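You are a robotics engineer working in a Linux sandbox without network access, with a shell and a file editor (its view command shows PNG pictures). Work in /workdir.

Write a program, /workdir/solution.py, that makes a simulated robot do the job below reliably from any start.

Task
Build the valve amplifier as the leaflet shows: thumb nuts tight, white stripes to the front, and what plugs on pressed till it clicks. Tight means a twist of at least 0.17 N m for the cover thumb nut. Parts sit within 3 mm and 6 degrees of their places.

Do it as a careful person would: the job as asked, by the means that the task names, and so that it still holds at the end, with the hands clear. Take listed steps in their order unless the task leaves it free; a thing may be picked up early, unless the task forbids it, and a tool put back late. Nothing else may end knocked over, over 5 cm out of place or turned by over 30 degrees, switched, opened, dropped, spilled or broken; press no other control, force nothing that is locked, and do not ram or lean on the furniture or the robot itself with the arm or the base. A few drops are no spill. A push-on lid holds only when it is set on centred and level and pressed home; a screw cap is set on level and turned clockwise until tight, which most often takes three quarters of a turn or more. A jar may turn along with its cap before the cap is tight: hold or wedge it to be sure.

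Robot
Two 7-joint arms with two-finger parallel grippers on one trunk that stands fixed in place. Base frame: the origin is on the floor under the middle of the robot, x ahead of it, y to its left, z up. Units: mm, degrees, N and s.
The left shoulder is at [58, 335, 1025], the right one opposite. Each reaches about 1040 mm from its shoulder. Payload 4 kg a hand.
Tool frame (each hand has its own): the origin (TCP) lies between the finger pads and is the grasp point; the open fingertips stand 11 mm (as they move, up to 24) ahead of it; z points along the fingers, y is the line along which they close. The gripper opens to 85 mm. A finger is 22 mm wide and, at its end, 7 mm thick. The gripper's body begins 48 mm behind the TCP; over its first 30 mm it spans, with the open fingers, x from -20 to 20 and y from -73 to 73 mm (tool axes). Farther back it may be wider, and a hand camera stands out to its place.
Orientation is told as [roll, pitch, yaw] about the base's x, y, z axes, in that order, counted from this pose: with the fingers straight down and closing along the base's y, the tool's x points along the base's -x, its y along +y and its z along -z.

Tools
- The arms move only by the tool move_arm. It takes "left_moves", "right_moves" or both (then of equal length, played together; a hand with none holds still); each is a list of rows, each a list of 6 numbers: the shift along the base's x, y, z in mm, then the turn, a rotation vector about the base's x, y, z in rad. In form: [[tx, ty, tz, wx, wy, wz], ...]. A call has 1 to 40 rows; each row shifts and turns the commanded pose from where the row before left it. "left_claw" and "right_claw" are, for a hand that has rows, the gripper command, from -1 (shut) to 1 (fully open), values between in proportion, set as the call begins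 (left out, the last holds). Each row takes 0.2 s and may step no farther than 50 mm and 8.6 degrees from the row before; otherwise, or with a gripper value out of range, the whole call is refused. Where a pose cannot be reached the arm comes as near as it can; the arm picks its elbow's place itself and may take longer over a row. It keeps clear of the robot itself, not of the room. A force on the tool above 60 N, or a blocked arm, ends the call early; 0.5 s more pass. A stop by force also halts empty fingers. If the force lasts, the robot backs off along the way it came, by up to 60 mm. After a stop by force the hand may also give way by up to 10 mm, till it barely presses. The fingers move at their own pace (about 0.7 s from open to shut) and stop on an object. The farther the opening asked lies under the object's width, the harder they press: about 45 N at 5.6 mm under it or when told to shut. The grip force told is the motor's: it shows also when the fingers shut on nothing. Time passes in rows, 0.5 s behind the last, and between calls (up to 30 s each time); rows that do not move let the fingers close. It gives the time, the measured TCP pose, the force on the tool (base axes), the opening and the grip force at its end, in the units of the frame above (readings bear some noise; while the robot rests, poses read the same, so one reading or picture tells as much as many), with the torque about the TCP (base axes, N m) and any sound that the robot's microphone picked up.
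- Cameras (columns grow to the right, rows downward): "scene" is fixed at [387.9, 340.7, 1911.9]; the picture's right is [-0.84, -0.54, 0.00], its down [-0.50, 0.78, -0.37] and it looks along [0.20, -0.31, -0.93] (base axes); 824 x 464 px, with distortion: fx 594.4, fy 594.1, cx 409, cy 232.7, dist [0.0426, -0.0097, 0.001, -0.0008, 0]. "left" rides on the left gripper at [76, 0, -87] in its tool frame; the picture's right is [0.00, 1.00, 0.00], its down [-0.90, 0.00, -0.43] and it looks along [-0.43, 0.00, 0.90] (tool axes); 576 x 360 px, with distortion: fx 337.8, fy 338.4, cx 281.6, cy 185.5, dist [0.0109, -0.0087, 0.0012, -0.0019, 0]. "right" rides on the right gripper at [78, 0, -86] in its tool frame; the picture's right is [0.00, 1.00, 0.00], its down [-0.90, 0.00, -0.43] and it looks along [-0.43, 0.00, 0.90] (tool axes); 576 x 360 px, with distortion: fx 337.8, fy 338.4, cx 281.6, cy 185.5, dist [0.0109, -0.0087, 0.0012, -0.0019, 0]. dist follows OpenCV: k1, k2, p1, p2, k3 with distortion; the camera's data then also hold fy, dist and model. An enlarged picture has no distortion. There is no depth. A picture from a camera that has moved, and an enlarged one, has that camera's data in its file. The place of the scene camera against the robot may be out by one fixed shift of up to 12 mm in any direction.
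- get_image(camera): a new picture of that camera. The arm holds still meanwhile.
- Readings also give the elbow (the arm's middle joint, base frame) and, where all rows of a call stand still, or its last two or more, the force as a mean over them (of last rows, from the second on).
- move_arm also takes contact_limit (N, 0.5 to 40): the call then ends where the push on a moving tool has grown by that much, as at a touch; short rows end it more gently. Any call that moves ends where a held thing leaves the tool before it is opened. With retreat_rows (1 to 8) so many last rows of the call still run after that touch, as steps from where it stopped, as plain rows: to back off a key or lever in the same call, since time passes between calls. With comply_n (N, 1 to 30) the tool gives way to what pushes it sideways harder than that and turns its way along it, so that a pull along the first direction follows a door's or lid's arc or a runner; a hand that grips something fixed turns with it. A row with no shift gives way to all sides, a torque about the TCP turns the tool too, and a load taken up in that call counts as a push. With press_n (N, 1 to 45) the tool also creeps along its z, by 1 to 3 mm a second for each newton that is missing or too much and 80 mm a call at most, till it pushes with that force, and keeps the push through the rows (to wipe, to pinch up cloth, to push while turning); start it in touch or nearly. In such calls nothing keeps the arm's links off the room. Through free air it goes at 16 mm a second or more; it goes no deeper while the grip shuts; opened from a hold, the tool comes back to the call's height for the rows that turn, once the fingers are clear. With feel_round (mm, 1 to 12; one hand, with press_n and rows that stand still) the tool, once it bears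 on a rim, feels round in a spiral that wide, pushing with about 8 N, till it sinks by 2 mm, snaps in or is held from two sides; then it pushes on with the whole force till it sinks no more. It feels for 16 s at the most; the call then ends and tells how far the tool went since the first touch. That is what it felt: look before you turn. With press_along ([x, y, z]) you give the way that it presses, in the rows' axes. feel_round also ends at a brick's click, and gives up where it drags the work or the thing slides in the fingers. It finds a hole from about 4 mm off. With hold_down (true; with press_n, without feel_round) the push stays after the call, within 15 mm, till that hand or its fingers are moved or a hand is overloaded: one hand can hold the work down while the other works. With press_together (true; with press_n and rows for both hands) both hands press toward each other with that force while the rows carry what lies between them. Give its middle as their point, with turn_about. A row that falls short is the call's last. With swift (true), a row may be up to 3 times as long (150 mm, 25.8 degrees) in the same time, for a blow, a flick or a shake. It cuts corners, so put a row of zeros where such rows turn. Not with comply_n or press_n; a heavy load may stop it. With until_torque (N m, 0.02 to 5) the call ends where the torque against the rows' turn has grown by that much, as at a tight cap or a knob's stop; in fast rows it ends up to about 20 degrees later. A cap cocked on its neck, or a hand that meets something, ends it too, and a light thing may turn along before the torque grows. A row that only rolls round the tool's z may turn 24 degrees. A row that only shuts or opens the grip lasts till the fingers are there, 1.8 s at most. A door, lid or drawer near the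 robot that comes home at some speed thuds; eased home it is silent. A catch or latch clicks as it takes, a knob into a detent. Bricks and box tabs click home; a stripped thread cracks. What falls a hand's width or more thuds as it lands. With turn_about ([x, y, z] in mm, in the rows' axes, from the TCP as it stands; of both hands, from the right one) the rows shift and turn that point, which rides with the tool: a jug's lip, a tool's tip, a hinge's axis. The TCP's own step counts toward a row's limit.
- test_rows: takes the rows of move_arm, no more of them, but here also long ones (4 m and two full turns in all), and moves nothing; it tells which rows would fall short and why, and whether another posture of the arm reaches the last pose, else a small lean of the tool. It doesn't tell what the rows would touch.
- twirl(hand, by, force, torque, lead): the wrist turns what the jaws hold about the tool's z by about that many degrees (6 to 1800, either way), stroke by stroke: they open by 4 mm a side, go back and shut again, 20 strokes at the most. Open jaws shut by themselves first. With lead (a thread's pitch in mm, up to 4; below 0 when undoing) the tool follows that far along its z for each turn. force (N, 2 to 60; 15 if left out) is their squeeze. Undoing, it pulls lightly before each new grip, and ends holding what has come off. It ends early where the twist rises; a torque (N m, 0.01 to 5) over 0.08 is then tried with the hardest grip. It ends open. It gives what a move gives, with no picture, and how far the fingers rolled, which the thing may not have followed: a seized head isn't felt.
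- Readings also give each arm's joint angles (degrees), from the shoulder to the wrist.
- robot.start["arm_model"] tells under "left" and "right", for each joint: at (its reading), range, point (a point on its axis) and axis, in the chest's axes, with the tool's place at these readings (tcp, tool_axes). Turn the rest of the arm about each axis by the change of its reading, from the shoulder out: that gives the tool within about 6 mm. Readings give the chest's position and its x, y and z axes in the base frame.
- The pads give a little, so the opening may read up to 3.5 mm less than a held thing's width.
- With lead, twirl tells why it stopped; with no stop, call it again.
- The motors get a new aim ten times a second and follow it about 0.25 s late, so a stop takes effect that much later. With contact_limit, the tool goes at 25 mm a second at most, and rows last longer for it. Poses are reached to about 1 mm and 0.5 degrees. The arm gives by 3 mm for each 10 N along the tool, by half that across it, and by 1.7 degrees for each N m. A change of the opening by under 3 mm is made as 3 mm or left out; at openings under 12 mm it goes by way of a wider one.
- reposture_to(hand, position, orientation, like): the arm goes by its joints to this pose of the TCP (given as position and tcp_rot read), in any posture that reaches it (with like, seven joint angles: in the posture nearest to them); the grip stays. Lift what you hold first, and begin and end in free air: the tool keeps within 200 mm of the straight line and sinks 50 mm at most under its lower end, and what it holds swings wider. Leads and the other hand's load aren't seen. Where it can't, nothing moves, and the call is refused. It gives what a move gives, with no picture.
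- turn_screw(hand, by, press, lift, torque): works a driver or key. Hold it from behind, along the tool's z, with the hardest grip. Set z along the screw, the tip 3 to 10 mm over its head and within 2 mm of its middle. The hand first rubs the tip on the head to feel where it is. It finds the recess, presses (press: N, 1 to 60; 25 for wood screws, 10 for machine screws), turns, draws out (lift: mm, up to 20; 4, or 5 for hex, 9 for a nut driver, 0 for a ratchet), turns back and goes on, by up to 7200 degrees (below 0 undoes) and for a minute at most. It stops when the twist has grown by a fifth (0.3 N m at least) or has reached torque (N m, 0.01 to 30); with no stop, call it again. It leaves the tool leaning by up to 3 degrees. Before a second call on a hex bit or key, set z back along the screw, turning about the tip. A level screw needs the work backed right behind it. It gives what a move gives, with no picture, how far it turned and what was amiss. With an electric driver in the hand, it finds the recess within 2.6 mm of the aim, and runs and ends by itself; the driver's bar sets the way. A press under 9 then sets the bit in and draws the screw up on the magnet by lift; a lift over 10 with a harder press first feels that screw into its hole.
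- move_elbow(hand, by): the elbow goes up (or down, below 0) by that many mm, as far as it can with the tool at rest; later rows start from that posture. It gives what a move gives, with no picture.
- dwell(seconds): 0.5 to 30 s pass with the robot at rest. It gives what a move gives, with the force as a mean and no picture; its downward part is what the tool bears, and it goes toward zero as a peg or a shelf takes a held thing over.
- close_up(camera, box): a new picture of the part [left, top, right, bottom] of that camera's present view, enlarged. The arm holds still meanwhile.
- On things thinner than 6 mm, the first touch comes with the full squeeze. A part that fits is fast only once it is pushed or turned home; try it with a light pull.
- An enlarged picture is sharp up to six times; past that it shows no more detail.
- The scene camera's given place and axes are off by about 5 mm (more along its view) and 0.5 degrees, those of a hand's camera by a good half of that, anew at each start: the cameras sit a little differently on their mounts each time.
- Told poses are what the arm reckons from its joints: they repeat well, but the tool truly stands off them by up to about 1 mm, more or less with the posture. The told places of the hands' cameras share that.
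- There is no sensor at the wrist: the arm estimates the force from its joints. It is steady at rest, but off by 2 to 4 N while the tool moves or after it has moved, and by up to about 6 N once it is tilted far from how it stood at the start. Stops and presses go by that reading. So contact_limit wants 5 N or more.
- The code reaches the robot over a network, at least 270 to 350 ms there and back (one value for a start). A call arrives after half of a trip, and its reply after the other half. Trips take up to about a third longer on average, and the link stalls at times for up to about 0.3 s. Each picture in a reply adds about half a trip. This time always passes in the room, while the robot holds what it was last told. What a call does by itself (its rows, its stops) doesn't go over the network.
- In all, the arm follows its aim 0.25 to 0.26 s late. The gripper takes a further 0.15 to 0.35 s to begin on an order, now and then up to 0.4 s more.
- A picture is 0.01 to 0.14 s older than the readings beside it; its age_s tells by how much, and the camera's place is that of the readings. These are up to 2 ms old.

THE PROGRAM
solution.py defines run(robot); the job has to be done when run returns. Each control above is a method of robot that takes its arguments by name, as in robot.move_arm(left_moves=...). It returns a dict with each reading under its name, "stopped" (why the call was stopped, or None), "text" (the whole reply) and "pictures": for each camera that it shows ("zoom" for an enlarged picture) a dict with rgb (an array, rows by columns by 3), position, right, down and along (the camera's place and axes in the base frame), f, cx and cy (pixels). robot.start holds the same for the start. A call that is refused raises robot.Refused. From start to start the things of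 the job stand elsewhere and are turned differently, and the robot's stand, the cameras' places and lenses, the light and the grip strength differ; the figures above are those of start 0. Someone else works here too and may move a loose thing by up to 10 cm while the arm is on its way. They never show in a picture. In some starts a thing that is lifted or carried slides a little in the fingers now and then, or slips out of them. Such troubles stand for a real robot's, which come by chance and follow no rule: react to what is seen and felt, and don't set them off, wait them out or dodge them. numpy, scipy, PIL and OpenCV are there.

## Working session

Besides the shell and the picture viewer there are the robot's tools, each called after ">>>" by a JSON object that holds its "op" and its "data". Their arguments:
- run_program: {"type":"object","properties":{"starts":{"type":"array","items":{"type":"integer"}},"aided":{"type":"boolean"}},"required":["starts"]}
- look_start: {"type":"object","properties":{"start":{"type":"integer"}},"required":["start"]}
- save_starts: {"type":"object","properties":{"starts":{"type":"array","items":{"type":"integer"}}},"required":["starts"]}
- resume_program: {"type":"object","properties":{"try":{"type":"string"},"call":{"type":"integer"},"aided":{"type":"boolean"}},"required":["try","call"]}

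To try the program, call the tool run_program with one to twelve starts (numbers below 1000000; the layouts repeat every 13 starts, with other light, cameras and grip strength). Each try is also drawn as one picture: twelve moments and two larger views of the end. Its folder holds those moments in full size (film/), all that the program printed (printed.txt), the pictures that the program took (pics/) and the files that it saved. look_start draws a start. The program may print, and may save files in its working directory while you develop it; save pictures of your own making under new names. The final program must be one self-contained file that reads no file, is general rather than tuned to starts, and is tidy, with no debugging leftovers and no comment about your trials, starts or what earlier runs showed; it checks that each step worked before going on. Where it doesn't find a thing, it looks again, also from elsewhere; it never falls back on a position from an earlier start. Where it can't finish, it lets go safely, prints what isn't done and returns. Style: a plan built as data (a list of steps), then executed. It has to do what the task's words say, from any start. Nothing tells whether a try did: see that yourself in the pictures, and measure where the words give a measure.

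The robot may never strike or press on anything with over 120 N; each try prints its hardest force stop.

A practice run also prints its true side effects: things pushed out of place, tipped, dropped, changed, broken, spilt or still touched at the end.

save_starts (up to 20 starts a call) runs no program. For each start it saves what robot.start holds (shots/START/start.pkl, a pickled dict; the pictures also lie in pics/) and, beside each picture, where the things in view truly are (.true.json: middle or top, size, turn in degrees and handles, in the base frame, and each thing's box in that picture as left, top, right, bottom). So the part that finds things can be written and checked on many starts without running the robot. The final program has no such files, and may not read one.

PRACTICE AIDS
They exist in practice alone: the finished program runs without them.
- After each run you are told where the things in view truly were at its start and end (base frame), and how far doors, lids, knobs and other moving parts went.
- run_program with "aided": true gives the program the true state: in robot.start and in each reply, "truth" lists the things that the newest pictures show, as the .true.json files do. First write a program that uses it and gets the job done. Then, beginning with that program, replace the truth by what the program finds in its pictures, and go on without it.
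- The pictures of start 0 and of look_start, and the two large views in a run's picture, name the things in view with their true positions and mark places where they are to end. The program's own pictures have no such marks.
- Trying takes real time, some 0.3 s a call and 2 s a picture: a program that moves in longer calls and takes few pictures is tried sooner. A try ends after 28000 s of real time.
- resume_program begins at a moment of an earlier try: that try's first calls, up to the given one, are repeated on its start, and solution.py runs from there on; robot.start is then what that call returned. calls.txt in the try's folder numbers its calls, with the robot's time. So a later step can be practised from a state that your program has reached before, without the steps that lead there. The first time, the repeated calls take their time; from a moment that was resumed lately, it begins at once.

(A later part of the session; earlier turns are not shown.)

View /workdir/view/vv.png

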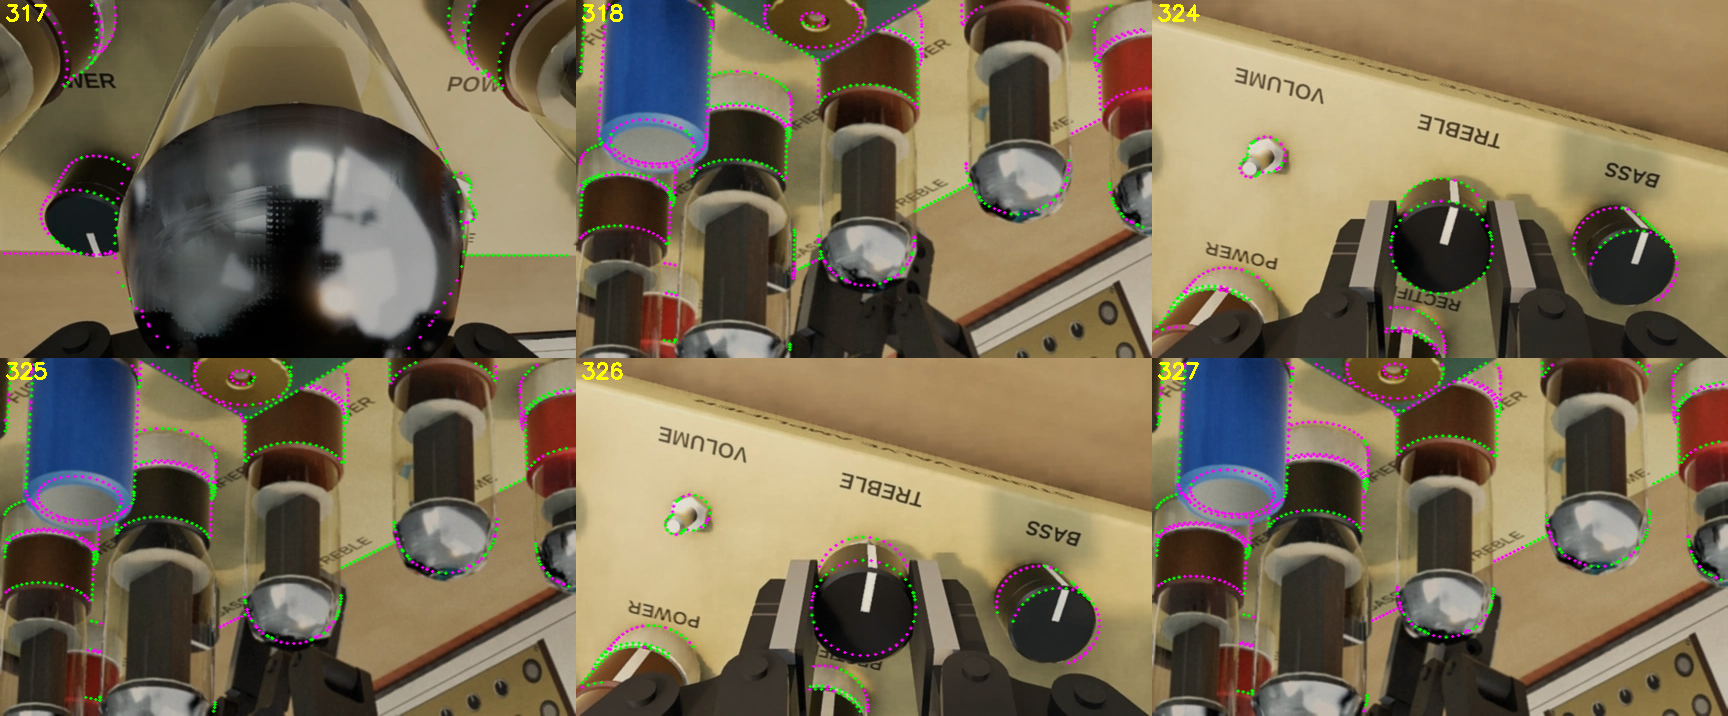

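```bash
cd /workdir; ls; wc -l src/*; cat cfg.txt; cat final.sh; nproc
```

```text
__pycache__
all.sh
ba.py
both.sh
build.sh
cfg.txt
cview.py
data
dev.py
e1.py
e2.py
e3.py
e4.py
e5.py
e6.py
e7.py
e8.py
e9.py
ed.py
final.sh
gview.py
held.py
lg.sh
lib0.py
mkheld.py
mkset.py
mkset_.py
mont.py
o1.txt
o2.txt
o3.txt
o4.txt
old
pics
runs
shots
solution.py
src
src_021
src_027
src_pre22
start0
sv.py
t1.py
t10.py
t11.py
t12.py
t13.py
t14.py
t15.py
t16.py
t17.py
t18.py
t19.py
t2.py
t20.py
t21.py
t22.py
t23.py
t24.py
t25.py
t3.py
t30.py
t31.py
t32.py
t4.py
t40.py
t41.py
t42.py
t43.py
t44.py
t45.py
t46.py
t5.py
t50.py
t51.py
t52.py
t53.py
t54.py
t55.py
t56.py
t57.py
t58.py
t59.py
t6.py
t60.py
t61.py
t62.py
t63.py
t64.py
t65.py
t66.py
t67.py
t68.py
t69.py
t7.py
t70.py
t71.py
t72.py
t73.py
t74.py
t8.py
t9.py
tr.py
view
vv.py
wt.py
xlib.py
    98 src/10_geom.py
   242 src/20_shape.py
   156 src/30_parts.py
   192 src/40_view.py
   104 src/50_arm.py
    71 src/52_room.py
   413 src/53_find.py
   191 src/54_look.py
   229 src/55_hand.py
   329 src/57_plan.py
   203 src/60_work.py
   390 src/62_job.py
    64 src/90_dev.py
  2682 total
dict(tries=9,limit=7000)
#!/bin/bash
# the final program: without the dev file and the dev lines
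cd /workdir; cat $(ls src/*.py | grep -v 90_dev) | grep -v '#DEV$' > solution.py; python3 -m py_compile solution.py && wc -l solution.py
2
```

```bash
cd /workdir; cat src/62_job.py
```

```text
# ---------------------------------------------------------------------------
# The job
# ---------------------------------------------------------------------------

TIGHT = 0.25  # N m: the twist that a thumb nut has to stand twice running, with a reserve over what is asked


class Job(Workplace):
    def choose(self, kind, seat):
        """The next move toward getting a thing of this kind onto the seat."""
        best = NO_MOVE
        things = sorted(self.loose(kind), key=lambda thing: (distance(thing.pose, seat.pose) > 25, not thing.upright,
                                                            not thing.read, distance(thing.pose, seat.pose)))
        things = things[:1] if things and distance(things[0].pose, seat.pose) <= 25 else things
        for thing in things:
            best = min(best, self.planner.next_move(thing, seat), key=lambda move: move.cost)
            if best.cost < 16:
                return best
        if best.cost == np.inf or best.margin < 3:
            for thing in things if best is NO_MOVE else [best.thing]:
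                clearing = self.planner.clearing_move(thing)
                if clearing.cost < np.inf:
                    return clearing
        for thing in things if best.cost == np.inf else ():
            best = min(best, self.planner.rescue(thing), key=lambda move: move.cost)
        if best.cost == np.inf:
            for thing in things:
                self.nudge(thing)
                self.miss(thing)
            raise Trouble(f"no {kind.name} can be gripped" if things else f"no {kind.name} was found")
        return best

    def nudge(self, thing):
        """Draws a thing that can't be gripped toward where it can."""
        self.study(thing)
        if thing not in self.scene.things or not (plan := self.planner.nudge(thing)):
            return
        hand, tool, way = plan
        log('nudge', hand.name, thing.middle, round(lean(thing.pose)), 180 - round(lean(tool)), way)  #DEV
        self.use(hand)
        self.go(hand, raised(tool, max(30, self.terrain().headroom([tool], gripper_points(0))[0])), 0)
        hand.creep(raised(tool, 8))
        if hand.move(raised(tool, -10), step=2, contact_limit=7)["stopped"]:
            hand.push(9)
            hand.move(shift(way) @ hand.aim, step=4, press_n=9, press_along=[0, 0, -1])
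            thing.pose = shift(way) @ thing.pose
        hand.rise(50)

    def room(self, thing, tool, width):
        return margins(tool[None], np.array([width]), self.terrain(thing))[0]

    def approach(self, kind, seat):
        """Plans a move and brings the hand over its thing, till a look from there bears the plan out."""
        studied = None
        for _ in range(7):
            if not self.loose(kind):
                self.hunt(kind)
            move = self.choose(kind, seat)
            thing, hand, before = move.thing, move.hand, move.thing.pose
            informed = thing.read or move.place is not seat
            log('plan', thing.kind.name, thing.middle, round(lean(thing.pose)), hand.name, round(move.cost, 1), 'margin', move.margin, 'w', move.width, 'tilts', 180 - round(lean(thing.pose @ move.grasp)), 180 - round(lean(move.goal @ move.grasp)), 'to', move.goal[:3, 3], round(lean(move.goal)), move.place is seat)  #DEV
            if not thing.read and (move.place is seat if thing.kind.plug else thing.lying and lean(move.goal) < 45):
                self.study(studied := thing)
                continue
            opening = opening_for(move.width, move.margin)
            tool = thing.pose @ move.grasp
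            self.use(hand)
            self.go(hand, raised(tool, max(30, self.terrain().headroom([tool], gripper_points(opening))[0])), opening)
            view = hand.picture(around(thing.middle, thing.shape.radius + 35))
            seen = shows_well(view, thing, self.scene.bodies(thing), 0.45)
            if seen and thing not in review(self.scene, [view], thing):
                hand.mishaps.append(hand.aim)
                self.miss(thing)
                continue
            if seen and thing.kind.shape is KNOB and thing.upright:
                seen = read_stripe(view, thing, self.scene.bodies(thing))
            if not seen and thing is not studied:
                self.study(studied := thing)
            elif informed and angle_between(before, thing.pose) < 8:
                if self.room(thing, thing.pose @ move.grasp, move.width) >= min(move.margin, 5):
                    return move
        raise Trouble(f"the {kind.name} could not be made out")

    def pick(self, move):
        """Comes down around the thing, grips it and lifts it."""
        thing, hand = move.thing, move.hand
        tool = thing.pose @ move.grasp
        hand.move(raised(tool, hand.aim[2, 3] - tool[2, 3]))
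        if not hand.creep(tool):
            raise Trouble(f"the fingers met something on the way down to a {thing.kind.name}")
        view = hand.picture(around(thing.middle, thing.shape.radius + 8))
        shape, others = self.scene.ensemble(thing)
        fit = fit_edges([view], Body(shape, thing.pose), belief((1.5, 1.5, 0.7), (1, 1, 2)), others, (2.5, 1.5, 0.8), 1.5)
        others = self.scene.bodies(thing)
        log('at grasp', round(fit.support, 2), fit.count, round(sighting(view, thing, others)[1], 1), motion(thing.pose, fit.pose, thing.middle) * [1, 1, 1, 57, 57, 57], 'hand off', apply(inverse(fit.pose @ move.grasp), hand.aim[:3, 3]))  #DEV
        share, likeness = sighting(view, thing, others)
        if share > 0.3 and fit.support < (0.3 if likeness > -0.5 else 0.6):
            raise Trouble(f"the {thing.kind.name} is no longer between the fingers")
        thing.pose = fit.pose if fit.support > 0.45 else thing.pose
        if distance(hand.aim, thing.pose @ move.grasp) > 1.3:
            hand.creep(pose(hand.aim[:3, :3], (thing.pose @ move.grasp)[:3, 3]))
        hand.grip(0)
        load = Load(hand, thing, squared(thing.kind, inverse(thing.pose) @ hand.aim), move.width)
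        if not load.gripped:
            raise Trouble(f"the fingers did not close on the {thing.kind.name}")
        start = hand.aim
        for height in (22, 44):  # what has clicked into a socket takes a pull
            if hand.move(raised(start, height), step=11)["stopped"]:
                break
            if hand.pose[2, 3] > start[2, 3] + 12:
                self.scene.things.remove(thing)
                self.load = load
                return
        else:
            hand.move(start, step=11, contact_limit=30)
        raise Trouble(f"the {thing.kind.name} did not come up")

    def line_up(self, place, goal):
        """Looks at the held thing and its place, and moves it to just over it. Gives how far it was off."""
        load, hand, thing = self.load, self.load.hand, self.load.thing
        thing.pose = hand.aim @ inverse(load.grasp)
        view = hand.picture(np.vstack([around(thing.middle, thing.shape.radius), around(goal[:3, 3], 62)]))
        thing.pose = hand.aim @ inverse(load.grasp)
        if not load.gripped:
            raise Trouble(f"the {thing.kind.name} has slipped")
        if place.holder is self.scene.chassis:
            self.confirm_chassis(view, thing)
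        elif place.holder:
            fit = self.scene.fit(place.holder, [view], extra=[thing])
            log('holder', round(fit.support, 2), fit.count, fit.pose[:3, 3] - place.holder.pose[:3, 3])  #DEV
            if fit.support > 0.45 and fit.count > 10:
                place.holder.pose = pose(place.holder.pose[:3, :3], fit.pose[:3, 3])
        backdrop = [body for body in self.scene.bodies() if body is not self.scene.table]  # foreign things lie on that
        fit = fit_held([view, *self.witness(place)], thing, backdrop)
        if fit.support < 0.3 and sighting(view, Body(thing.shape, fit.pose), backdrop)[1] < 1:
            raise Trouble(f"the {thing.kind.name} is not between the fingers as it was")
        thing.pose = fit.pose
        if thing.kind.shape is KNOB and thing.upright:
            read_stripe(view, thing, self.scene.bodies())
        load.grasp, goal = inverse(thing.pose) @ hand.aim, place.now(goal)
        tool, height = goal @ load.grasp, place.entry + 4
        off = max(np.linalg.norm(apply(goal, z * Z)[:2] - apply(thing.pose, z * Z)[:2]) for z in (thing.shape.low[2], 20))
        log('line up', thing.pose[:3, 3] - goal[:3, 3], round(angle_between(thing.pose, goal), 1), round(off, 2))  #DEV
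        if not self.room(thing, raised(tool, place.home + 1), load.width):
            raise Trouble(f"the {thing.kind.name} sits badly between the fingers")
        level = raised(tool, max(hand.aim[2, 3] - tool[2, 3], height))
        if not hand.creep(level, raised(tool, height)):
            raise Trouble(f"the {thing.kind.name} met something on its way")
        return off

    def height(self, goal):
        """How high the held thing is over its goal."""
        return self.load.hand.pose[2, 3] - (goal @ self.load.grasp)[2, 3]

    def lower(self, place, goal):
        """Lowers the held thing till it touches, and tells whether it went into its place."""
        for _ in range(2):
            self.load.hand.move(raised(goal @ self.load.grasp, place.home - 4), step=2 + place.entry // 20, contact_limit=7)
            log('lowered', round(self.height(goal), 1))  #DEV
            if self.height(goal) < place.gate:
                return True
        return not place.holder

    def feel(self, place, goal):
        """Feels round for the place, on whose rim the held thing stands. Gives the goal where it sank, or None."""
        hand = self.load.hand
        hand.push(9, feel_round=4)
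        log('felt', round(self.height(goal), 1), (hand.pose - goal @ self.load.grasp)[:2, 3])  #DEV
        found = shift(*(hand.pose - goal @ self.load.grasp)[:2, 3], 0) @ goal
        return found if self.height(goal) < place.entry - 3 and self.lower(place, found) else None

    def press(self):
        """Presses the held thing home, harder and harder, and tells whether it clicked."""
        hand = self.load.hand
        for force in (28, 37, 45):
            if not self.link.clicked:
                hand.push(force)
        if not self.link.clicked:
            hand.move(raised(hand.aim, -6), step=2)
        return self.link.clicked

    def put(self, place, planned):
        """Carries the held thing to its place, lets it in, and presses it home if it is to click. Gives its pose."""
        load, hand = self.load, self.load.hand
        tool = place.now(planned) @ load.grasp
        self.go(hand, raised(tool, max(place.entry + 15, self.terrain().headroom([tool], load.points)[0])))
        for _ in range(3):
            for look in range(3 if place.holder else 1):
                if self.line_up(place, planned) < 0.9 and look:
                    break
            self.link.clicked = False
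            reached = goal = place.now(planned)
            if not self.lower(place, goal):
                reached = self.feel(place, goal) if abs(self.height(goal) - place.entry) < 4 else None
            if reached is not None and (not place.clicks or self.press()):
                return reached
            hand.ease_off()
            if not hand.rise(max(place.entry + 8 - self.height(goal), 12)):
                return goal  # only its place can hold it down
        raise Trouble(f"the {load.thing.kind.name} did not go into its place")

    def let_go(self, goal):
        """Opens the fingers and draws the hand up. The thing stays at the goal."""
        hand, thing, width = self.load.hand, self.load.thing, self.load.width
        hand.ease_off()
        opening = opening_for(width, max(self.room(thing, hand.pose, width), 2))
        hand.grip(opening)
        self.load, thing.pose = None, goal
        self.scene.things.append(thing)
        hand.rise(max(25, self.terrain().headroom([hand.aim], gripper_points(opening))[0]))

    def check(self, hand, thing, seat):
        """Whether a thing sits on its seat, stripe to the front. It takes two looks to find that it doesn't."""
        faults = 0
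        for bearing in (None, 0, 35, -35):
            if bearing is not None:
                front = direction(heading(-self.scene.chassis.pose[:3, 1]) + bearing, 32)
                if not (hand := self.look_from(apply(thing.pose, 20 * Z), front, 260)):
                    continue
            view, others = hand.picture(around(thing.middle, thing.shape.radius + 35)), self.scene.bodies(thing)
            self.confirm_chassis(view)
            fit = fit_edges([view], thing, belief(1.5, (1.5, 1.5, 3)), others, (2.5, 1.5, 0.8), 1.5)
            level = twist(np.r_[0, 0, 0, swing(fit.pose[:3, 2], Z)], apply(fit.pose, thing.shape.middle)) @ fit.pose
            T = find_stripe(view, thing.kind.shape, level, others) if thing.kind.striped else level
            off = inverse(self.scene.chassis.pose @ seat) @ (level if T is None else T)
            twisted = abs(wrap(heading(off[:3, 0]), thing.kind.period)) * (thing.kind.period > 15)
            log('check', thing.kind.name, T is not None, round(fit.support, 2), fit.count, off[:3, 3], round(lean(fit.pose), 1), round(wrap(heading(off[:3, 0]), thing.kind.period), 1))  #DEV
            sits = fit.support > 0.35 and np.linalg.norm(off[:2, 3]) < 3 and lean(fit.pose) < 5 and twisted < 4.5
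            if T is not None and fit.support > 0.35:
                faults += not sits
                if sits or faults > 1:
                    return sits
        return sits and thing.kind.plug and not faults  # a plug's key has let it in only the right way round

    def mount(self, kind, seat):
        """Makes the next move toward having a thing of this kind on the seat. Tells whether it now sits there."""
        place = Place(self.scene.chassis.pose @ seat, self.scene.chassis, kind.entry, kind.gate, kind.home, kind.clicks)
        if not (thing := self.scene.seated(seat)):
            move = self.approach(kind, place)
            self.pick(move)
            thing, goal = move.thing, self.put(move.place, move.goal)
            self.let_go(raised(goal, 0 if self.link.clicked else move.place.home))
            thing.mounted = move.place is place and self.link.clicked == kind.clicks
            thing.detours += move.place is not place
        thing.mounted = thing.mounted and self.check(self.hand_near(thing), thing, seat)
        thing.stripe_seen = thing.stripe_seen and (thing.mounted or not thing.kind.plug)
        return thing.mounted

    def hand_near(self, thing):
        """A hand whose camera is at a thing."""
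        hand = min(self.hands, key=lambda hand: distance(hand.pose, thing.pose))
        return hand if hand.sees(thing.middle, 350) else self.look_from(thing.middle, direction(180, 15), 260) or hand

    def tighten(self, kind, seat):
        """Turns the thumb nut on this seat clockwise, stroke by stroke. Tells whether it is tight."""
        if not (nut := self.scene.seated(seat)):
            self.mount(kind, seat)
            return False
        hand, hold, first, sweep = self.planner.strokes(nut, self.scene.chassis.pose @ seat)
        log('strokes', hand.name, 180 - round(lean(hold)), first, sweep)  #DEV

        def tool(yaw, height):
            return shift(apply(self.scene.chassis.pose @ seat, height * Z)) @ turn(Z, yaw) @ hold

        def arc(start, end, height, pace=22):
            return [tool(yaw, height) for yaw in np.linspace(start, end, int(abs(end - start) / pace) + 2)[1:]]

        yaw, twists = first - sweep / 2, [0]
        self.use(hand)
        self.go(hand, tool(yaw, 40), HALF_OPEN)
        view = hand.picture(around(nut.middle, 70))
        self.confirm_chassis(view)
        if sighting(view, nut, self.scene.bodies(nut))[1] < 0:
            nut.mounted = False
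            raise Trouble("a thumb nut is not on its stud")
        hand.move(tool(yaw, 40))
        hand.creep(tool(yaw, 1.5))
        for _ in range(32):
            hand.follow(arc(yaw, first, 1.5), swift=True)
            if hand.off(tool(first, 1.5), 3.5):
                raise Trouble("the hand did not get round a thumb nut")
            hand.grip(0)
            if hand.width < 18:
                raise Trouble("the fingers did not close on a thumb nut")
            gently = twists[-1] > TIGHT  # a brisk stroke on a tight nut would slip off it and drag the chassis
            yaw = first - (min(sweep - 5, 45) if gently else sweep - 5)
            if hand.follow(arc(first, yaw, 0.5, 4 if gently else 22), swift=not gently, until_torque=0.55)["stopped"]:
                yaw = yaw - 5 + (heading(hand.pose[:3, 1]) - heading(tool(yaw, 0)[:3, 1]) + 20) % 360 - 20
                hand.follow([tool(yaw, 0.5)] * 3)
            held = hand.reading("wrist_torque")[2]  # the joints' friction is in this, and stays when the fingers open
            hand.grip(HALF_OPEN)
            twists.append(held - hand.reading("wrist_torque")[2])
            log('stroke', round(first - yaw), held, round(twists[-1], 2))  #DEV
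            if min(twists[-2:]) > TIGHT:
                nut.pose = self.scene.chassis.pose @ seat
                return hand.rise(40)
        raise Trouble("a thumb nut did not get tight")

    def recover(self):
        """After a trouble: frees the hands, sets down what one still holds, and looks for what got lost."""
        load = self.load
        self.link.call("dwell", seconds=1.5)
        for hand in self.hands:
            hand.aim = hand.pose
            hand.mishaps.append(hand.aim)
            hand.ease_off()
            if hand.reading("grasp_force") > 8 and not (load and load.hand is hand):
                hand.grip(max(hand.width + 14, HALF_OPEN))
        if not load:
            return
        hand, thing = load.hand, load.thing
        load.troubles += 1
        thing.stripe_seen = False
        if load.gripped and not hand.rise(20):
            return self.let_go(hand.pose @ inverse(load.grasp))
        if load.gripped and load.troubles < 3 and (way := self.planner.way_down(hand, thing, load.grasp, load.width)):
            return self.let_go(self.put(*way))
        thing.pose = hand.pose @ inverse(load.grasp)
        if hand.width > 2.5:
            spots = self.planner.roomy_spots(thing, self.terrain()) if load.troubles < 6 else []
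            poses = [shift(spot + 60 * Z - thing.middle) @ hand.pose for spot in spots]
            if poses := [T for T in poses if hand.arm.postures([T])[1].max() > 12]:
                over = poses[load.troubles // 4 % len(poses)]
                self.go(hand, raised(over, self.terrain().headroom([over], load.points)[0]))
            hand.move(raised(hand.aim, -200), step=5, contact_limit=7)
            thing.pose = hand.pose @ inverse(load.grasp)
        hand.grip(min(max(hand.width, load.width) + 12, 85))
        self.load = None
        hand.rise(60)
        self.hunt(thing.kind, np.r_[thing.middle[:2], self.scene.floor(thing.middle[None]) + 10])

    def attempt(self, action, *arguments):
        """What the action gives, or None after a trouble."""
        try:
            if self.troubled:
                self.recover()
            self.troubled = False
            return action(self, *arguments)
        except (Trouble, ValueError) as trouble:
            log(traceback.format_exc() if isinstance(trouble, ValueError) else '')  #DEV
            print(f"  {trouble}")
            self.troubled = True

    def carry_out(self, step):
        """Tries a step till it is done, and tells whether it is."""
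        for hand in self.hands:
            hand.mishaps.clear()
        return any(self.attempt(step.action, *step.arguments) for _ in range(step.tries))

    def withdraw(self):
        """Takes both hands clear of the work."""
        for hand in sorted(self.hands, key=lambda hand: hand.parked):
            self.park(hand)
        return True


@dataclass
class Step:
    name: str
    action: object  # a method of the job that tells whether the step is done
    arguments: tuple = ()
    tries: int = 20


def make_plan():
    """The steps of the leaflet, in its order."""
    plan = [Step("find the chassis and the parts", Job.survey, tries=3)]
    for kind in KINDS.values():
        for number, seat in enumerate(kind.seats, 1):
            plan.append(Step(f"put on {kind.name} {number}", Job.mount, (kind, seat)))
            if kind.shape is NUT:
                plan.append(Step(f"tighten {kind.name} {number}", Job.tighten, (kind, seat), tries=6))
    return plan


def run(robot):
    job, plan = Job(robot), make_plan()
    plan = begin(job, plan)  #DEV
    for number, step in enumerate(plan):
        if not job.carry_out(step):
            print("FAILED", step.name); DEV['failed'] = DEV.get('failed', 0) + 1  #DEV
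            if DEV['failed'] < 2: continue  #DEV
            print("not done:", ", ".join(left.name for left in plan[number:]))
            break
        print("done:", step.name)
        checkpoint(job, plan[number + 1:])  #DEV
    if not job.carry_out(Step("take the hands clear", Job.withdraw, tries=8)):
        print("not done: take the hands clear")
```

```bash
cd /workdir; cat src/55_hand.py src/60_work.py
```

```text
# ---------------------------------------------------------------------------
# One hand: its readings, its moves and its camera
# ---------------------------------------------------------------------------

class Trouble(Exception):
    """A step did not go as it should; it may be tried again."""


class Link:
    """The robot, with its newest readings, and whether something was heard to click home and not come off since."""

    def __init__(self, robot):
        self.robot, self.readings, self.clicked = robot, dict(robot.start), False

    def call(self, name, **arguments):
        try:
            reply = getattr(self.robot, name)(**arguments)
        except self.robot.Refused as refusal:
            raise Trouble(f"{name} was refused: {refusal}") from refusal
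        self.readings.update(reply)
        heard = " ".join(line for line in reply["text"].splitlines() if line.startswith("heard"))
        for sound in re.findall("snap|click|pop", heard):
            self.clicked = sound != "pop"
        note(self, name, arguments, reply)  #DEV
        return reply


class Hand:
    SIGHT = unit([0, -0.19, 1])  # in the camera's frame: the middle of what it sees above the fingers

    def __init__(self, link, name):
        self.link, self.name = link, name
        start = link.robot.start
        self.side = 1 if name == "left" else -1
        self.arm = Kinematics(start["arm_model"][name], pose(np.transpose(start["chest axes"]), start["chest position"]))
        self.lens = View(link.call("get_image", camera=name)["pictures"][name])
        self.told_mount = self.mount = inverse(self.pose) @ self.lens.told  # the camera in the tool frame
        self.balance = np.ones(3, np.float32)
        self.aim, self.parked = self.pose, False
        self.mishaps = []  # the poses at which it has run into trouble in this step
        self.retreat = np.array([380, 380 * self.side, 1300])

    def reading(self, what):
        return np.array(self.link.readings[f"{self.name}_{what}"], float)

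    @property
    def pose(self):
        R = Rotation.from_euler("xyz", self.reading("tcp_rot"), degrees=True).as_matrix()
        return pose(R @ FINGERS_DOWN, self.reading("position"))

    @property
    def width(self):
        return float(self.reading("width"))

    @property
    def joints(self):
        return self.reading("joint angles")

    def follow(self, path, width=None, **options):
        """Moves through these poses, one a row; the fingers set out for the width as it begins."""
        if width is not None:
            options[f"{self.name}_claw"] = float(np.clip(width / 42.5 - 1, -1, 1))
        for first in range(0, len(path), 40):
            poses = [self.aim, *path[first:first + 40]]
            rows = [np.r_[B[:3, 3] - A[:3, 3], rotvec(B[:3, :3] @ A[:3, :3].T)].tolist()
                    for A, B in zip(poses, poses[1:])]
            reply = self.link.call("move_arm", **{f"{self.name}_moves": rows}, **options)
            moved(self, poses, reply, options)  #DEV
            self.aim = self.pose if reply["stopped"] or "press_n" in options else poses[-1]
            if reply["stopped"]:
                break
        return reply

    def move(self, *goals, step=45.0, **options):
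        """Moves in straight lines through the goals."""
        path = [T for A, B in zip((self.aim, *goals), goals) for T in blend(A, B, step=step)]
        return self.follow(path, **options)

    def creep(self, *goals):
        """Moves gently, and tells whether it got through. The force reading wavers, so a touch must come twice."""
        touched = all(self.move(*way, step=10, contact_limit=9)["stopped"] for way in (goals, goals[-1:]))
        return not self.off(goals[-1], 3.5 if touched else 6)

    def grip(self, width):
        return self.follow([self.aim], width=width)

    def push(self, force, **options):
        """Presses down with this force, which stays on."""
        return self.follow([self.aim] * 3, press_n=force, press_along=[0, 0, -1], **options)

    def ease_off(self):
        """Takes off most of the push that the hand has on something below it."""
        if self.reading("force")[2] > 11:
            self.push(6)

    def rise(self, height):
        """Goes straight up, and tells whether it got there. A push that was still on leaves it short at first."""
        goal = raised(self.aim, height)
        for _ in range(2):
            stopped = self.move(goal, step=20)["stopped"]
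            if stopped or not self.off(goal, 4):
                return not stopped
            self.aim = self.pose
        return False

    def off(self, goal, slack):
        return distance(self.pose, goal) > slack or angle_between(self.pose, goal) > 0.6 * slack

    def route(self, goal, terrain, load):
        """The rows to the goal, rolling whichever way the wrist can, with their ease and the last posture."""
        routes = []
        for long_way in (False, True):
            path = terrain.arch(self.aim, goal, load, long_way)
            joints, ease = self.arm.follow(self.joints, path)
            routes.append((path, ease, joints))
            if ease > 5:
                break
        return max(routes, key=lambda route: route[1])

    def dread(self, poses):
        """A cost for each of these poses that is like one at which something has gone wrong."""
        return sum(6 * ((np.linalg.norm(poses[:, :2, 3] - T[:2, 3], axis=1) < 30)
                        & (np.einsum("kij,ij->k", poses[:, :3, :3], T[:3, :3]) > 2.75)) for T in self.mishaps)

    def strain(self, *goals):
        """A cost for the way to a goal and on to a second: for long rolls, changes of posture and joint stops."""
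        cost, joints, here = 0.0, self.joints, self.aim
        for goal, posture_cost in zip(goals, (4, 25)):
            over = shift(70 * Z) @ goal
            for long_way in (False, True):
                reached, ease = self.arm.follow(joints, [*blend(here, over, long_way, 70, 15), goal, over])
                if ease > 5:
                    cost += 1.5 * long_way + max(15 - ease, 0) / 3
                    break
            else:
                postures, ease = self.arm.postures([over])
                cost, reached = cost + posture_cost, postures.reshape(-1, 7)[ease.argmax()]
            joints, here = reached, over
        return cost

    def travel(self, goal, terrain, load, width=None):
        """Goes through free air, by way of a change of posture if the goal asks for one."""
        for slack in (3.5, 7):
            path, ease, _ = self.route(goal, terrain, load)
            if ease < 1:
                self.change_posture(goal, terrain, load)
                path = terrain.arch(self.aim, goal, load)
            stopped = self.follow(path, width)["stopped"]
            if stopped:
                raise Trouble(f"the {self.name} hand did not get through: {stopped}")
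            if not self.off(goal, slack):
                return
            self.aim = self.pose
        raise Trouble(f"the {self.name} hand fell short")

    def change_posture(self, goal, terrain, load):
        """Draws back, and takes the posture from which the goal is easiest to reach."""
        postures, ease = self.arm.postures([goal])
        if ease.max() < 1:
            raise Trouble(f"a pose is out of the {self.name} hand's reach")
        before, after = (pose(T[:3, :3], self.retreat + 230 * T[:3, 2]) for T in (self.aim, goal))
        if self.aim[0, 3] > 520 or self.aim[2, 3] < 1000:
            self.follow(terrain.arch(self.aim, before, load))
        like, _ = self.arm.follow(postures.reshape(-1, 7)[ease.argmax()], terrain.arch(goal, after, load))
        rotation = Rotation.from_matrix(after[:3, :3] @ FINGERS_DOWN).as_euler("xyz", degrees=True)
        self.link.call("reposture_to", hand=self.name, position=after[:3, 3].tolist(), orientation=rotation.tolist(),
                       like=np.clip(like, *self.arm.limits.T).tolist())
        self.aim = self.pose

    def facing(self, T, target, span):
        """The tool's pose, turned like T, from which the camera sees the target at this distance."""
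        return shift(target - apply(T @ self.mount, span * self.SIGHT)) @ T

    def vantages(self, target, span, towards):
        """The poses from which the camera sees the target from this direction."""
        down = pose(FINGERS_DOWN)
        T = twist(np.r_[0, 0, 0, swing((down @ self.mount)[:3, :3] @ self.SIGHT, -towards)], np.zeros(3)) @ down
        return np.array([self.facing(turn(towards, roll) @ T, target, span) for roll in range(0, 360, 30)])

    def sees(self, point, span):
        """Whether a point is in the camera's view, above the fingers and within this distance."""
        x, y, z = apply(inverse(self.pose @ self.mount), point)
        return 0 < z < span and abs(x) < 0.7 * z and -0.45 * z < y < 0.35 * z

    def close_up(self, box):
        view = View(self.link.call("close_up", camera=self.name, box=box)["pictures"]["zoom"])
        view.rgb, view.tool, view.width = view.rgb * self.balance, self.pose, self.width
        self.locate(view)
        keep(self, view)  #DEV
        return view

    def locate(self, view):
        """Places a view and the hand in it. The camera's told pose is steadier than the tool's."""
        tool = view.told @ inverse(self.told_mount)
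        view.pose = tool @ self.mount
        view.hands = [Body(gripper(round(np.clip(view.width + 2, 0, 85))), tool)]

    def picture(self, points):
        """An enlarged picture that holds these points. Later moves start from where it shows the hand to be."""
        self.lens.pose = self.pose @ self.mount
        pixels, size = self.lens.project(points), self.lens.size
        half = size / 2 * np.clip((np.ptp(pixels, axis=0) / size).max(), 1 / 6, 1)
        middle = np.clip((pixels.min(0) + pixels.max(0)) / 2, half, size - half)
        view = self.close_up(np.round(np.r_[middle - half, middle + half]).astype(int).tolist())
        self.aim = view.hands[0].pose
        return view

    def panorama(self):
        """Two pictures that hold all that the camera sees above the fingers."""
        width, height = self.lens.size.tolist()
        return [self.close_up([int(left * width), 0, int((left + 0.69) * width), int(0.69 * height)]) for left in (0, 0.31)]

    def calibrate(self, views):
        """Finds the camera's true place against the fingers, which must be half open, and its colour balance."""
        mounts = np.array([self.told_mount] + [inverse(view.tool) @ view.told for view in views])
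        self.told_mount = pose(Rotation.from_matrix(mounts[:, :3, :3]).mean().as_matrix(), mounts[:, :3, 3].mean(0))
        self.balance = colour_balance(views)
        pads = pad_edges(self.width)
        view = self.picture(apply(self.pose, [(11, y, z) for y in (-44, 44) for z in (-22, 32)]))
        view.pose, view.hands = self.told_mount, []
        T = slide_to_edges([view], Body(pads, np.eye(4)), lattice((8, 8, 11), 1.5, self.told_mount[:3, :3]))
        fit = fit_edges([view], Body(pads, T), belief(4, 0.001), reaches=(1.5, 1, 0.5, 0.5), spacing=1)
        log('fingers', self.name, round(fit.support, 2), fit.pose[:3, 3], self.balance)  #DEV
        self.mount = inverse(fit.pose) @ self.told_mount if fit.support > 0.5 else self.told_mount
        for view in views:
            view.rgb = view.rgb * self.balance
            self.locate(view)


# ---------------------------------------------------------------------------
# The workplace: getting about in it, and keeping track of what is in it
# ---------------------------------------------------------------------------

# From where a hand surveys its half of the table: the point that it looks at (x, and y to its own side),
# the camera's distance, and the tool's yaw and tilt.
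SURVEY_STANCES = [(665, 230, 500, 0, 17), (688, 230, 580, 180, -21)]
FURTHER_STANCES = [(680, 20, 450, 180, -30), (690, 500, 480, 180, -21), (830, 260, 480, 180, -35), (540, 300, 450, 180, -5)]
# From where a thing is studied: the bearing and the slant of the camera as seen from it.
SIDE_LOOKS = [(bearing, 35) for bearing in (180, 100, 260, 0, 50, 310, 140, 220, 75, 285, 25, 335)]
TOP_LOOKS = [(180, 20), (290, 20), (70, 20)]
UNKNOWN_TABLE = Terrain(np.full(MAP_SIZE, TABLE_HEIGHT + 150, np.float32))


@dataclass(eq=False)
class Load:
    """A thing in a hand."""
    hand: Hand
    thing: Thing
    grasp: np.ndarray
    width: int
    troubles: int = 0

    @property
    def points(self):
        return np.vstack([gripper_points(self.width), apply(inverse(self.grasp), self.thing.kind.shape.hull(6))])

    @property
    def gripped(self):
        return abs(self.hand.width - self.width) < 5.5


class Workplace:
    """The two hands and what they know of the table."""

    def __init__(self, robot):
        self.link = Link(robot)
        self.hands = [Hand(self.link, name) for name in ("left", "right")]
        self.scene = self.planner = self.load = None
        self.troubled = False

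    def terrain(self, *but):
        """What stands on the table. A load is kept well over it, since it may slide down in the fingers."""
        slide = min(0.45 * self.load.thing.shape.high[2], 30) if self.load else 0
        return self.scene.terrain(*but, clearance=8 + slide) if self.scene else UNKNOWN_TABLE

    def go(self, hand, T, width=None):
        """Takes a hand through free air. An empty one opens to the width on its way."""
        hand.parked = False
        if self.load and self.load.hand is hand:
            hand.travel(T, self.terrain(), self.load.points)
        else:
            openings = sorted(int(np.clip(opening, 0, 85)) for opening in (hand.width, width or hand.width))
            hand.travel(T, self.terrain(), closing_points(*openings), width)

    def park(self, hand):
        """Takes a hand out of the other's way, to where its camera watches that work from the side."""
        if not hand.parked:
            self.go(hand, tool_pose((390, 420 * hand.side, 1170), -50 * hand.side, 45))
            hand.parked = True

    def use(self, hand):
        for other in self.hands:
            if other is not hand:
                self.park(other)

    def views_from(self, hand, stance):
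        x, y, span, yaw, tilt = stance
        target = np.array([x, y * hand.side, TABLE_HEIGHT + MAT_THICKNESS])
        self.go(hand, hand.facing(tool_pose((0, 0, 0), yaw, tilt), target, span), HALF_OPEN)
        return hand.panorama()

    def look_from(self, target, towards, span):
        """Takes the hand that gets there most easily to where it sees a point from one side, if need be from
        higher up and nearer. Gives that hand."""
        terrain, options = self.terrain(), []
        for lift, share in ((0, 1), (0.3, 0.85), (0.65, 0.75), (1, 0.7)):
            for hand in self.hands:
                poses = hand.vantages(target, share * span, unit(towards + lift * Z))
                poses = poses[(terrain.headroom(poses, gripper_points(60)) == 0) & (poses[:, 2, 2] < -0.4)]
                eases = hand.arm.postures(poses)[1].max((0, 2)) if len(poses) else ()
                options += [(angle_between(hand.aim, T) / 60 + 3 * hand.parked + 20 / ease, hand, T)
                            for T, ease in zip(poses, eases) if ease > 10]
            if options:
                options.sort(key=lambda option: option[0])
                _, hand, T = min(options[:5], key=lambda option: option[0] + option[1].strain(option[2]))
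                self.use(hand)
                self.go(hand, T, 60)
                return hand
        return None

    def seek_chassis(self, groups):
        """The chassis, as each hand's group of views shows it. They grow by further views till they do."""
        further = list(itertools.product(FURTHER_STANCES, zip(self.hands, groups)))
        while not (chassis := find_chassis([Evidence(view) for views in groups for view in views], TABLE_HEIGHT)):
            if not further:
                raise Trouble("the chassis was not found")
            stance, (hand, views) = further.pop(0)
            self.use(hand)
            views += self.views_from(hand, stance)
        return chassis

    def survey(self):
        """Calibrates the cameras, and finds the chassis, the mat and all that lies around."""
        groups = [[view for stance in SURVEY_STANCES for view in self.views_from(hand, stance)] for hand in self.hands]
        for hand, views in zip(self.hands, groups):
            hand.calibrate(views)
        chassis = self.seek_chassis(groups)
        views = groups[0] + groups[1]
        for _ in range(2):
            for hand, group, error in zip(self.hands, groups, camera_turns(groups, chassis)):
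                hand.mount = hand.mount @ twist(np.r_[0, 0, 0, error], inverse(hand.mount)[:3, 3])
                for view in group:
                    hand.locate(view)
            chassis.pose = fit_chassis(views, chassis.pose)
        evidence = [Evidence(view) for view in views]
        self.scene = Scene(evidence, chassis)
        self.scene.search(evidence)
        self.planner = Planner(self.scene, self.hands)
        log('survey', chassis.pose[:3, 3], heading(chassis.pose[:3, 0]), [(k.name, self.scene.lacking(k)) for k in KINDS.values() if self.scene.lacking(k)])  #DEV
        return True

    def confirm_chassis(self, view, *extra):
        """Refits the chassis in a view. If it isn't there, finds it anew, which ends what the hand was doing."""
        if not follow_chassis(view, self.scene, extra):
            busy_first = sorted(self.hands, key=lambda hand: hand.parked)
            views = {hand: self.views_from(hand, SURVEY_STANCES[1]) for hand in busy_first}
            self.scene.move_chassis(self.seek_chassis([views[hand] for hand in self.hands]).pose)
            raise Trouble("the chassis was not where it had been")

    def witness(self, place):
        """A view of the load over its place as the idle hand sees it, if it does, set right by what takes it there."""
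        busy, thing = self.load.hand, self.load.thing
        idle = next(hand for hand in self.hands if hand is not busy)
        if not (place.holder and idle.parked and idle.sees(thing.middle, 1000)):
            return []
        view = idle.picture(np.vstack([around(thing.middle, thing.shape.radius), around(place.pose[:3, 3], 45)]))
        view.hands.append(Body(gripper(round(busy.width + 2)), busy.aim))
        holder, others = self.scene.built() if place.holder is self.scene.chassis else (place.holder, self.scene.bodies(place.holder))
        T = slide_to_edges([view], holder, lattice((6, 6, 0), 1.5, view.pose[:3, :3]), [*others, thing])
        fit = fit_edges([view], Body(holder.shape, T), belief((3, 3, 0.1), 0.01, view.pose[:3, :3]), [*others, thing], (2, 1, 0.7))
        log('witness', round(fit.support, 2), fit.count, fit.pose[:3, 3] - holder.pose[:3, 3])  #DEV
        view.pose = holder.pose @ inverse(fit.pose) @ view.pose
        return [view] if fit.support > 0.4 and fit.count > 12 else []

    def loose(self, kind):
        return [thing for thing in self.scene.things if thing.kind is kind and not thing.mounted]

    def hunt(self, kind, near=None):
        """Looks from one side after another till all things of a kind are known again."""
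        views = []
        for towards in [direction(180, 8), direction(90, 28), direction(270, 28)] if near is not None else ():
            if hand := self.look_from(near, towards, 330):
                views.append(hand.picture(around(near, 130)))
                review(self.scene, views)
                if not self.scene.lacking(kind):
                    return
        hands = sorted(self.hands, key=lambda hand: hand.parked)
        for stance, hand in itertools.product(SURVEY_STANCES[::-1] + FURTHER_STANCES, hands):
            self.use(hand)
            views = views[-6:] + self.views_from(hand, stance)
            review(self.scene, views)
            if not self.scene.lacking(kind):
                return

    def study(self, thing):
        """Looks at a thing from one side after another till it is seen, with its stripe, or proves to be elsewhere."""
        blank, along = 0, heading(thing.pose[:3, 2])
        looks = SIDE_LOOKS if thing.kind.plug else TOP_LOOKS
        for bearing, slant in [(along, 40), (along + 180, 40), *TOP_LOOKS] if thing.lying else looks:
            if hand := self.look_from(thing.middle, direction(bearing, slant), 300):
                view = hand.picture(around(thing.middle, 60))
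                if not shows_well(view, thing, self.scene.bodies(thing), 0.4):
                    continue
                if thing not in review(self.scene, [view], thing):
                    return self.miss(thing)
                wanted = thing.kind.striped and (thing.upright or thing.lying and not thing.kind.plug)
                if not wanted or read_stripe(view, thing, self.scene.bodies(thing)):
                    return self.read_others(hand) if thing.kind.plug else None
                blank += 1
        if blank < 2 or thing.kind.plug or not thing.upright:
            raise Trouble(f"a {thing.kind.name} could not be seen well enough")
        thing.pose = thing.overturned  # a knob with no stripe on top stands on its head

    def read_others(self, hand):
        """Reads the stripes of the other standing plugs that the hand's camera sees from where it is."""
        for thing in self.scene.things:
            if thing.kind.plug and thing.upright and not thing.read and hand.sees(thing.pose[:3, 3], 400):
                view = hand.picture(around(thing.middle, 55))
                fit = self.scene.fit(thing, [view], 3)
                log('other', thing.kind.name, thing.middle, fit.pose[:3, 3] - thing.pose[:3, 3], round(fit.support, 2), fit.count)  #DEV
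                if fit.support > 0.6 and fit.count > 50:
                    thing.pose = fit.pose
                    read_stripe(view, thing, self.scene.bodies(thing))

    def miss(self, thing):
        """Gives up a thing that is not where it was, and looks for it around there."""
        if thing in self.scene.things:
            self.scene.things.remove(thing)
        if self.scene.lacking(thing.kind):
            self.hunt(thing.kind, thing.middle)
```

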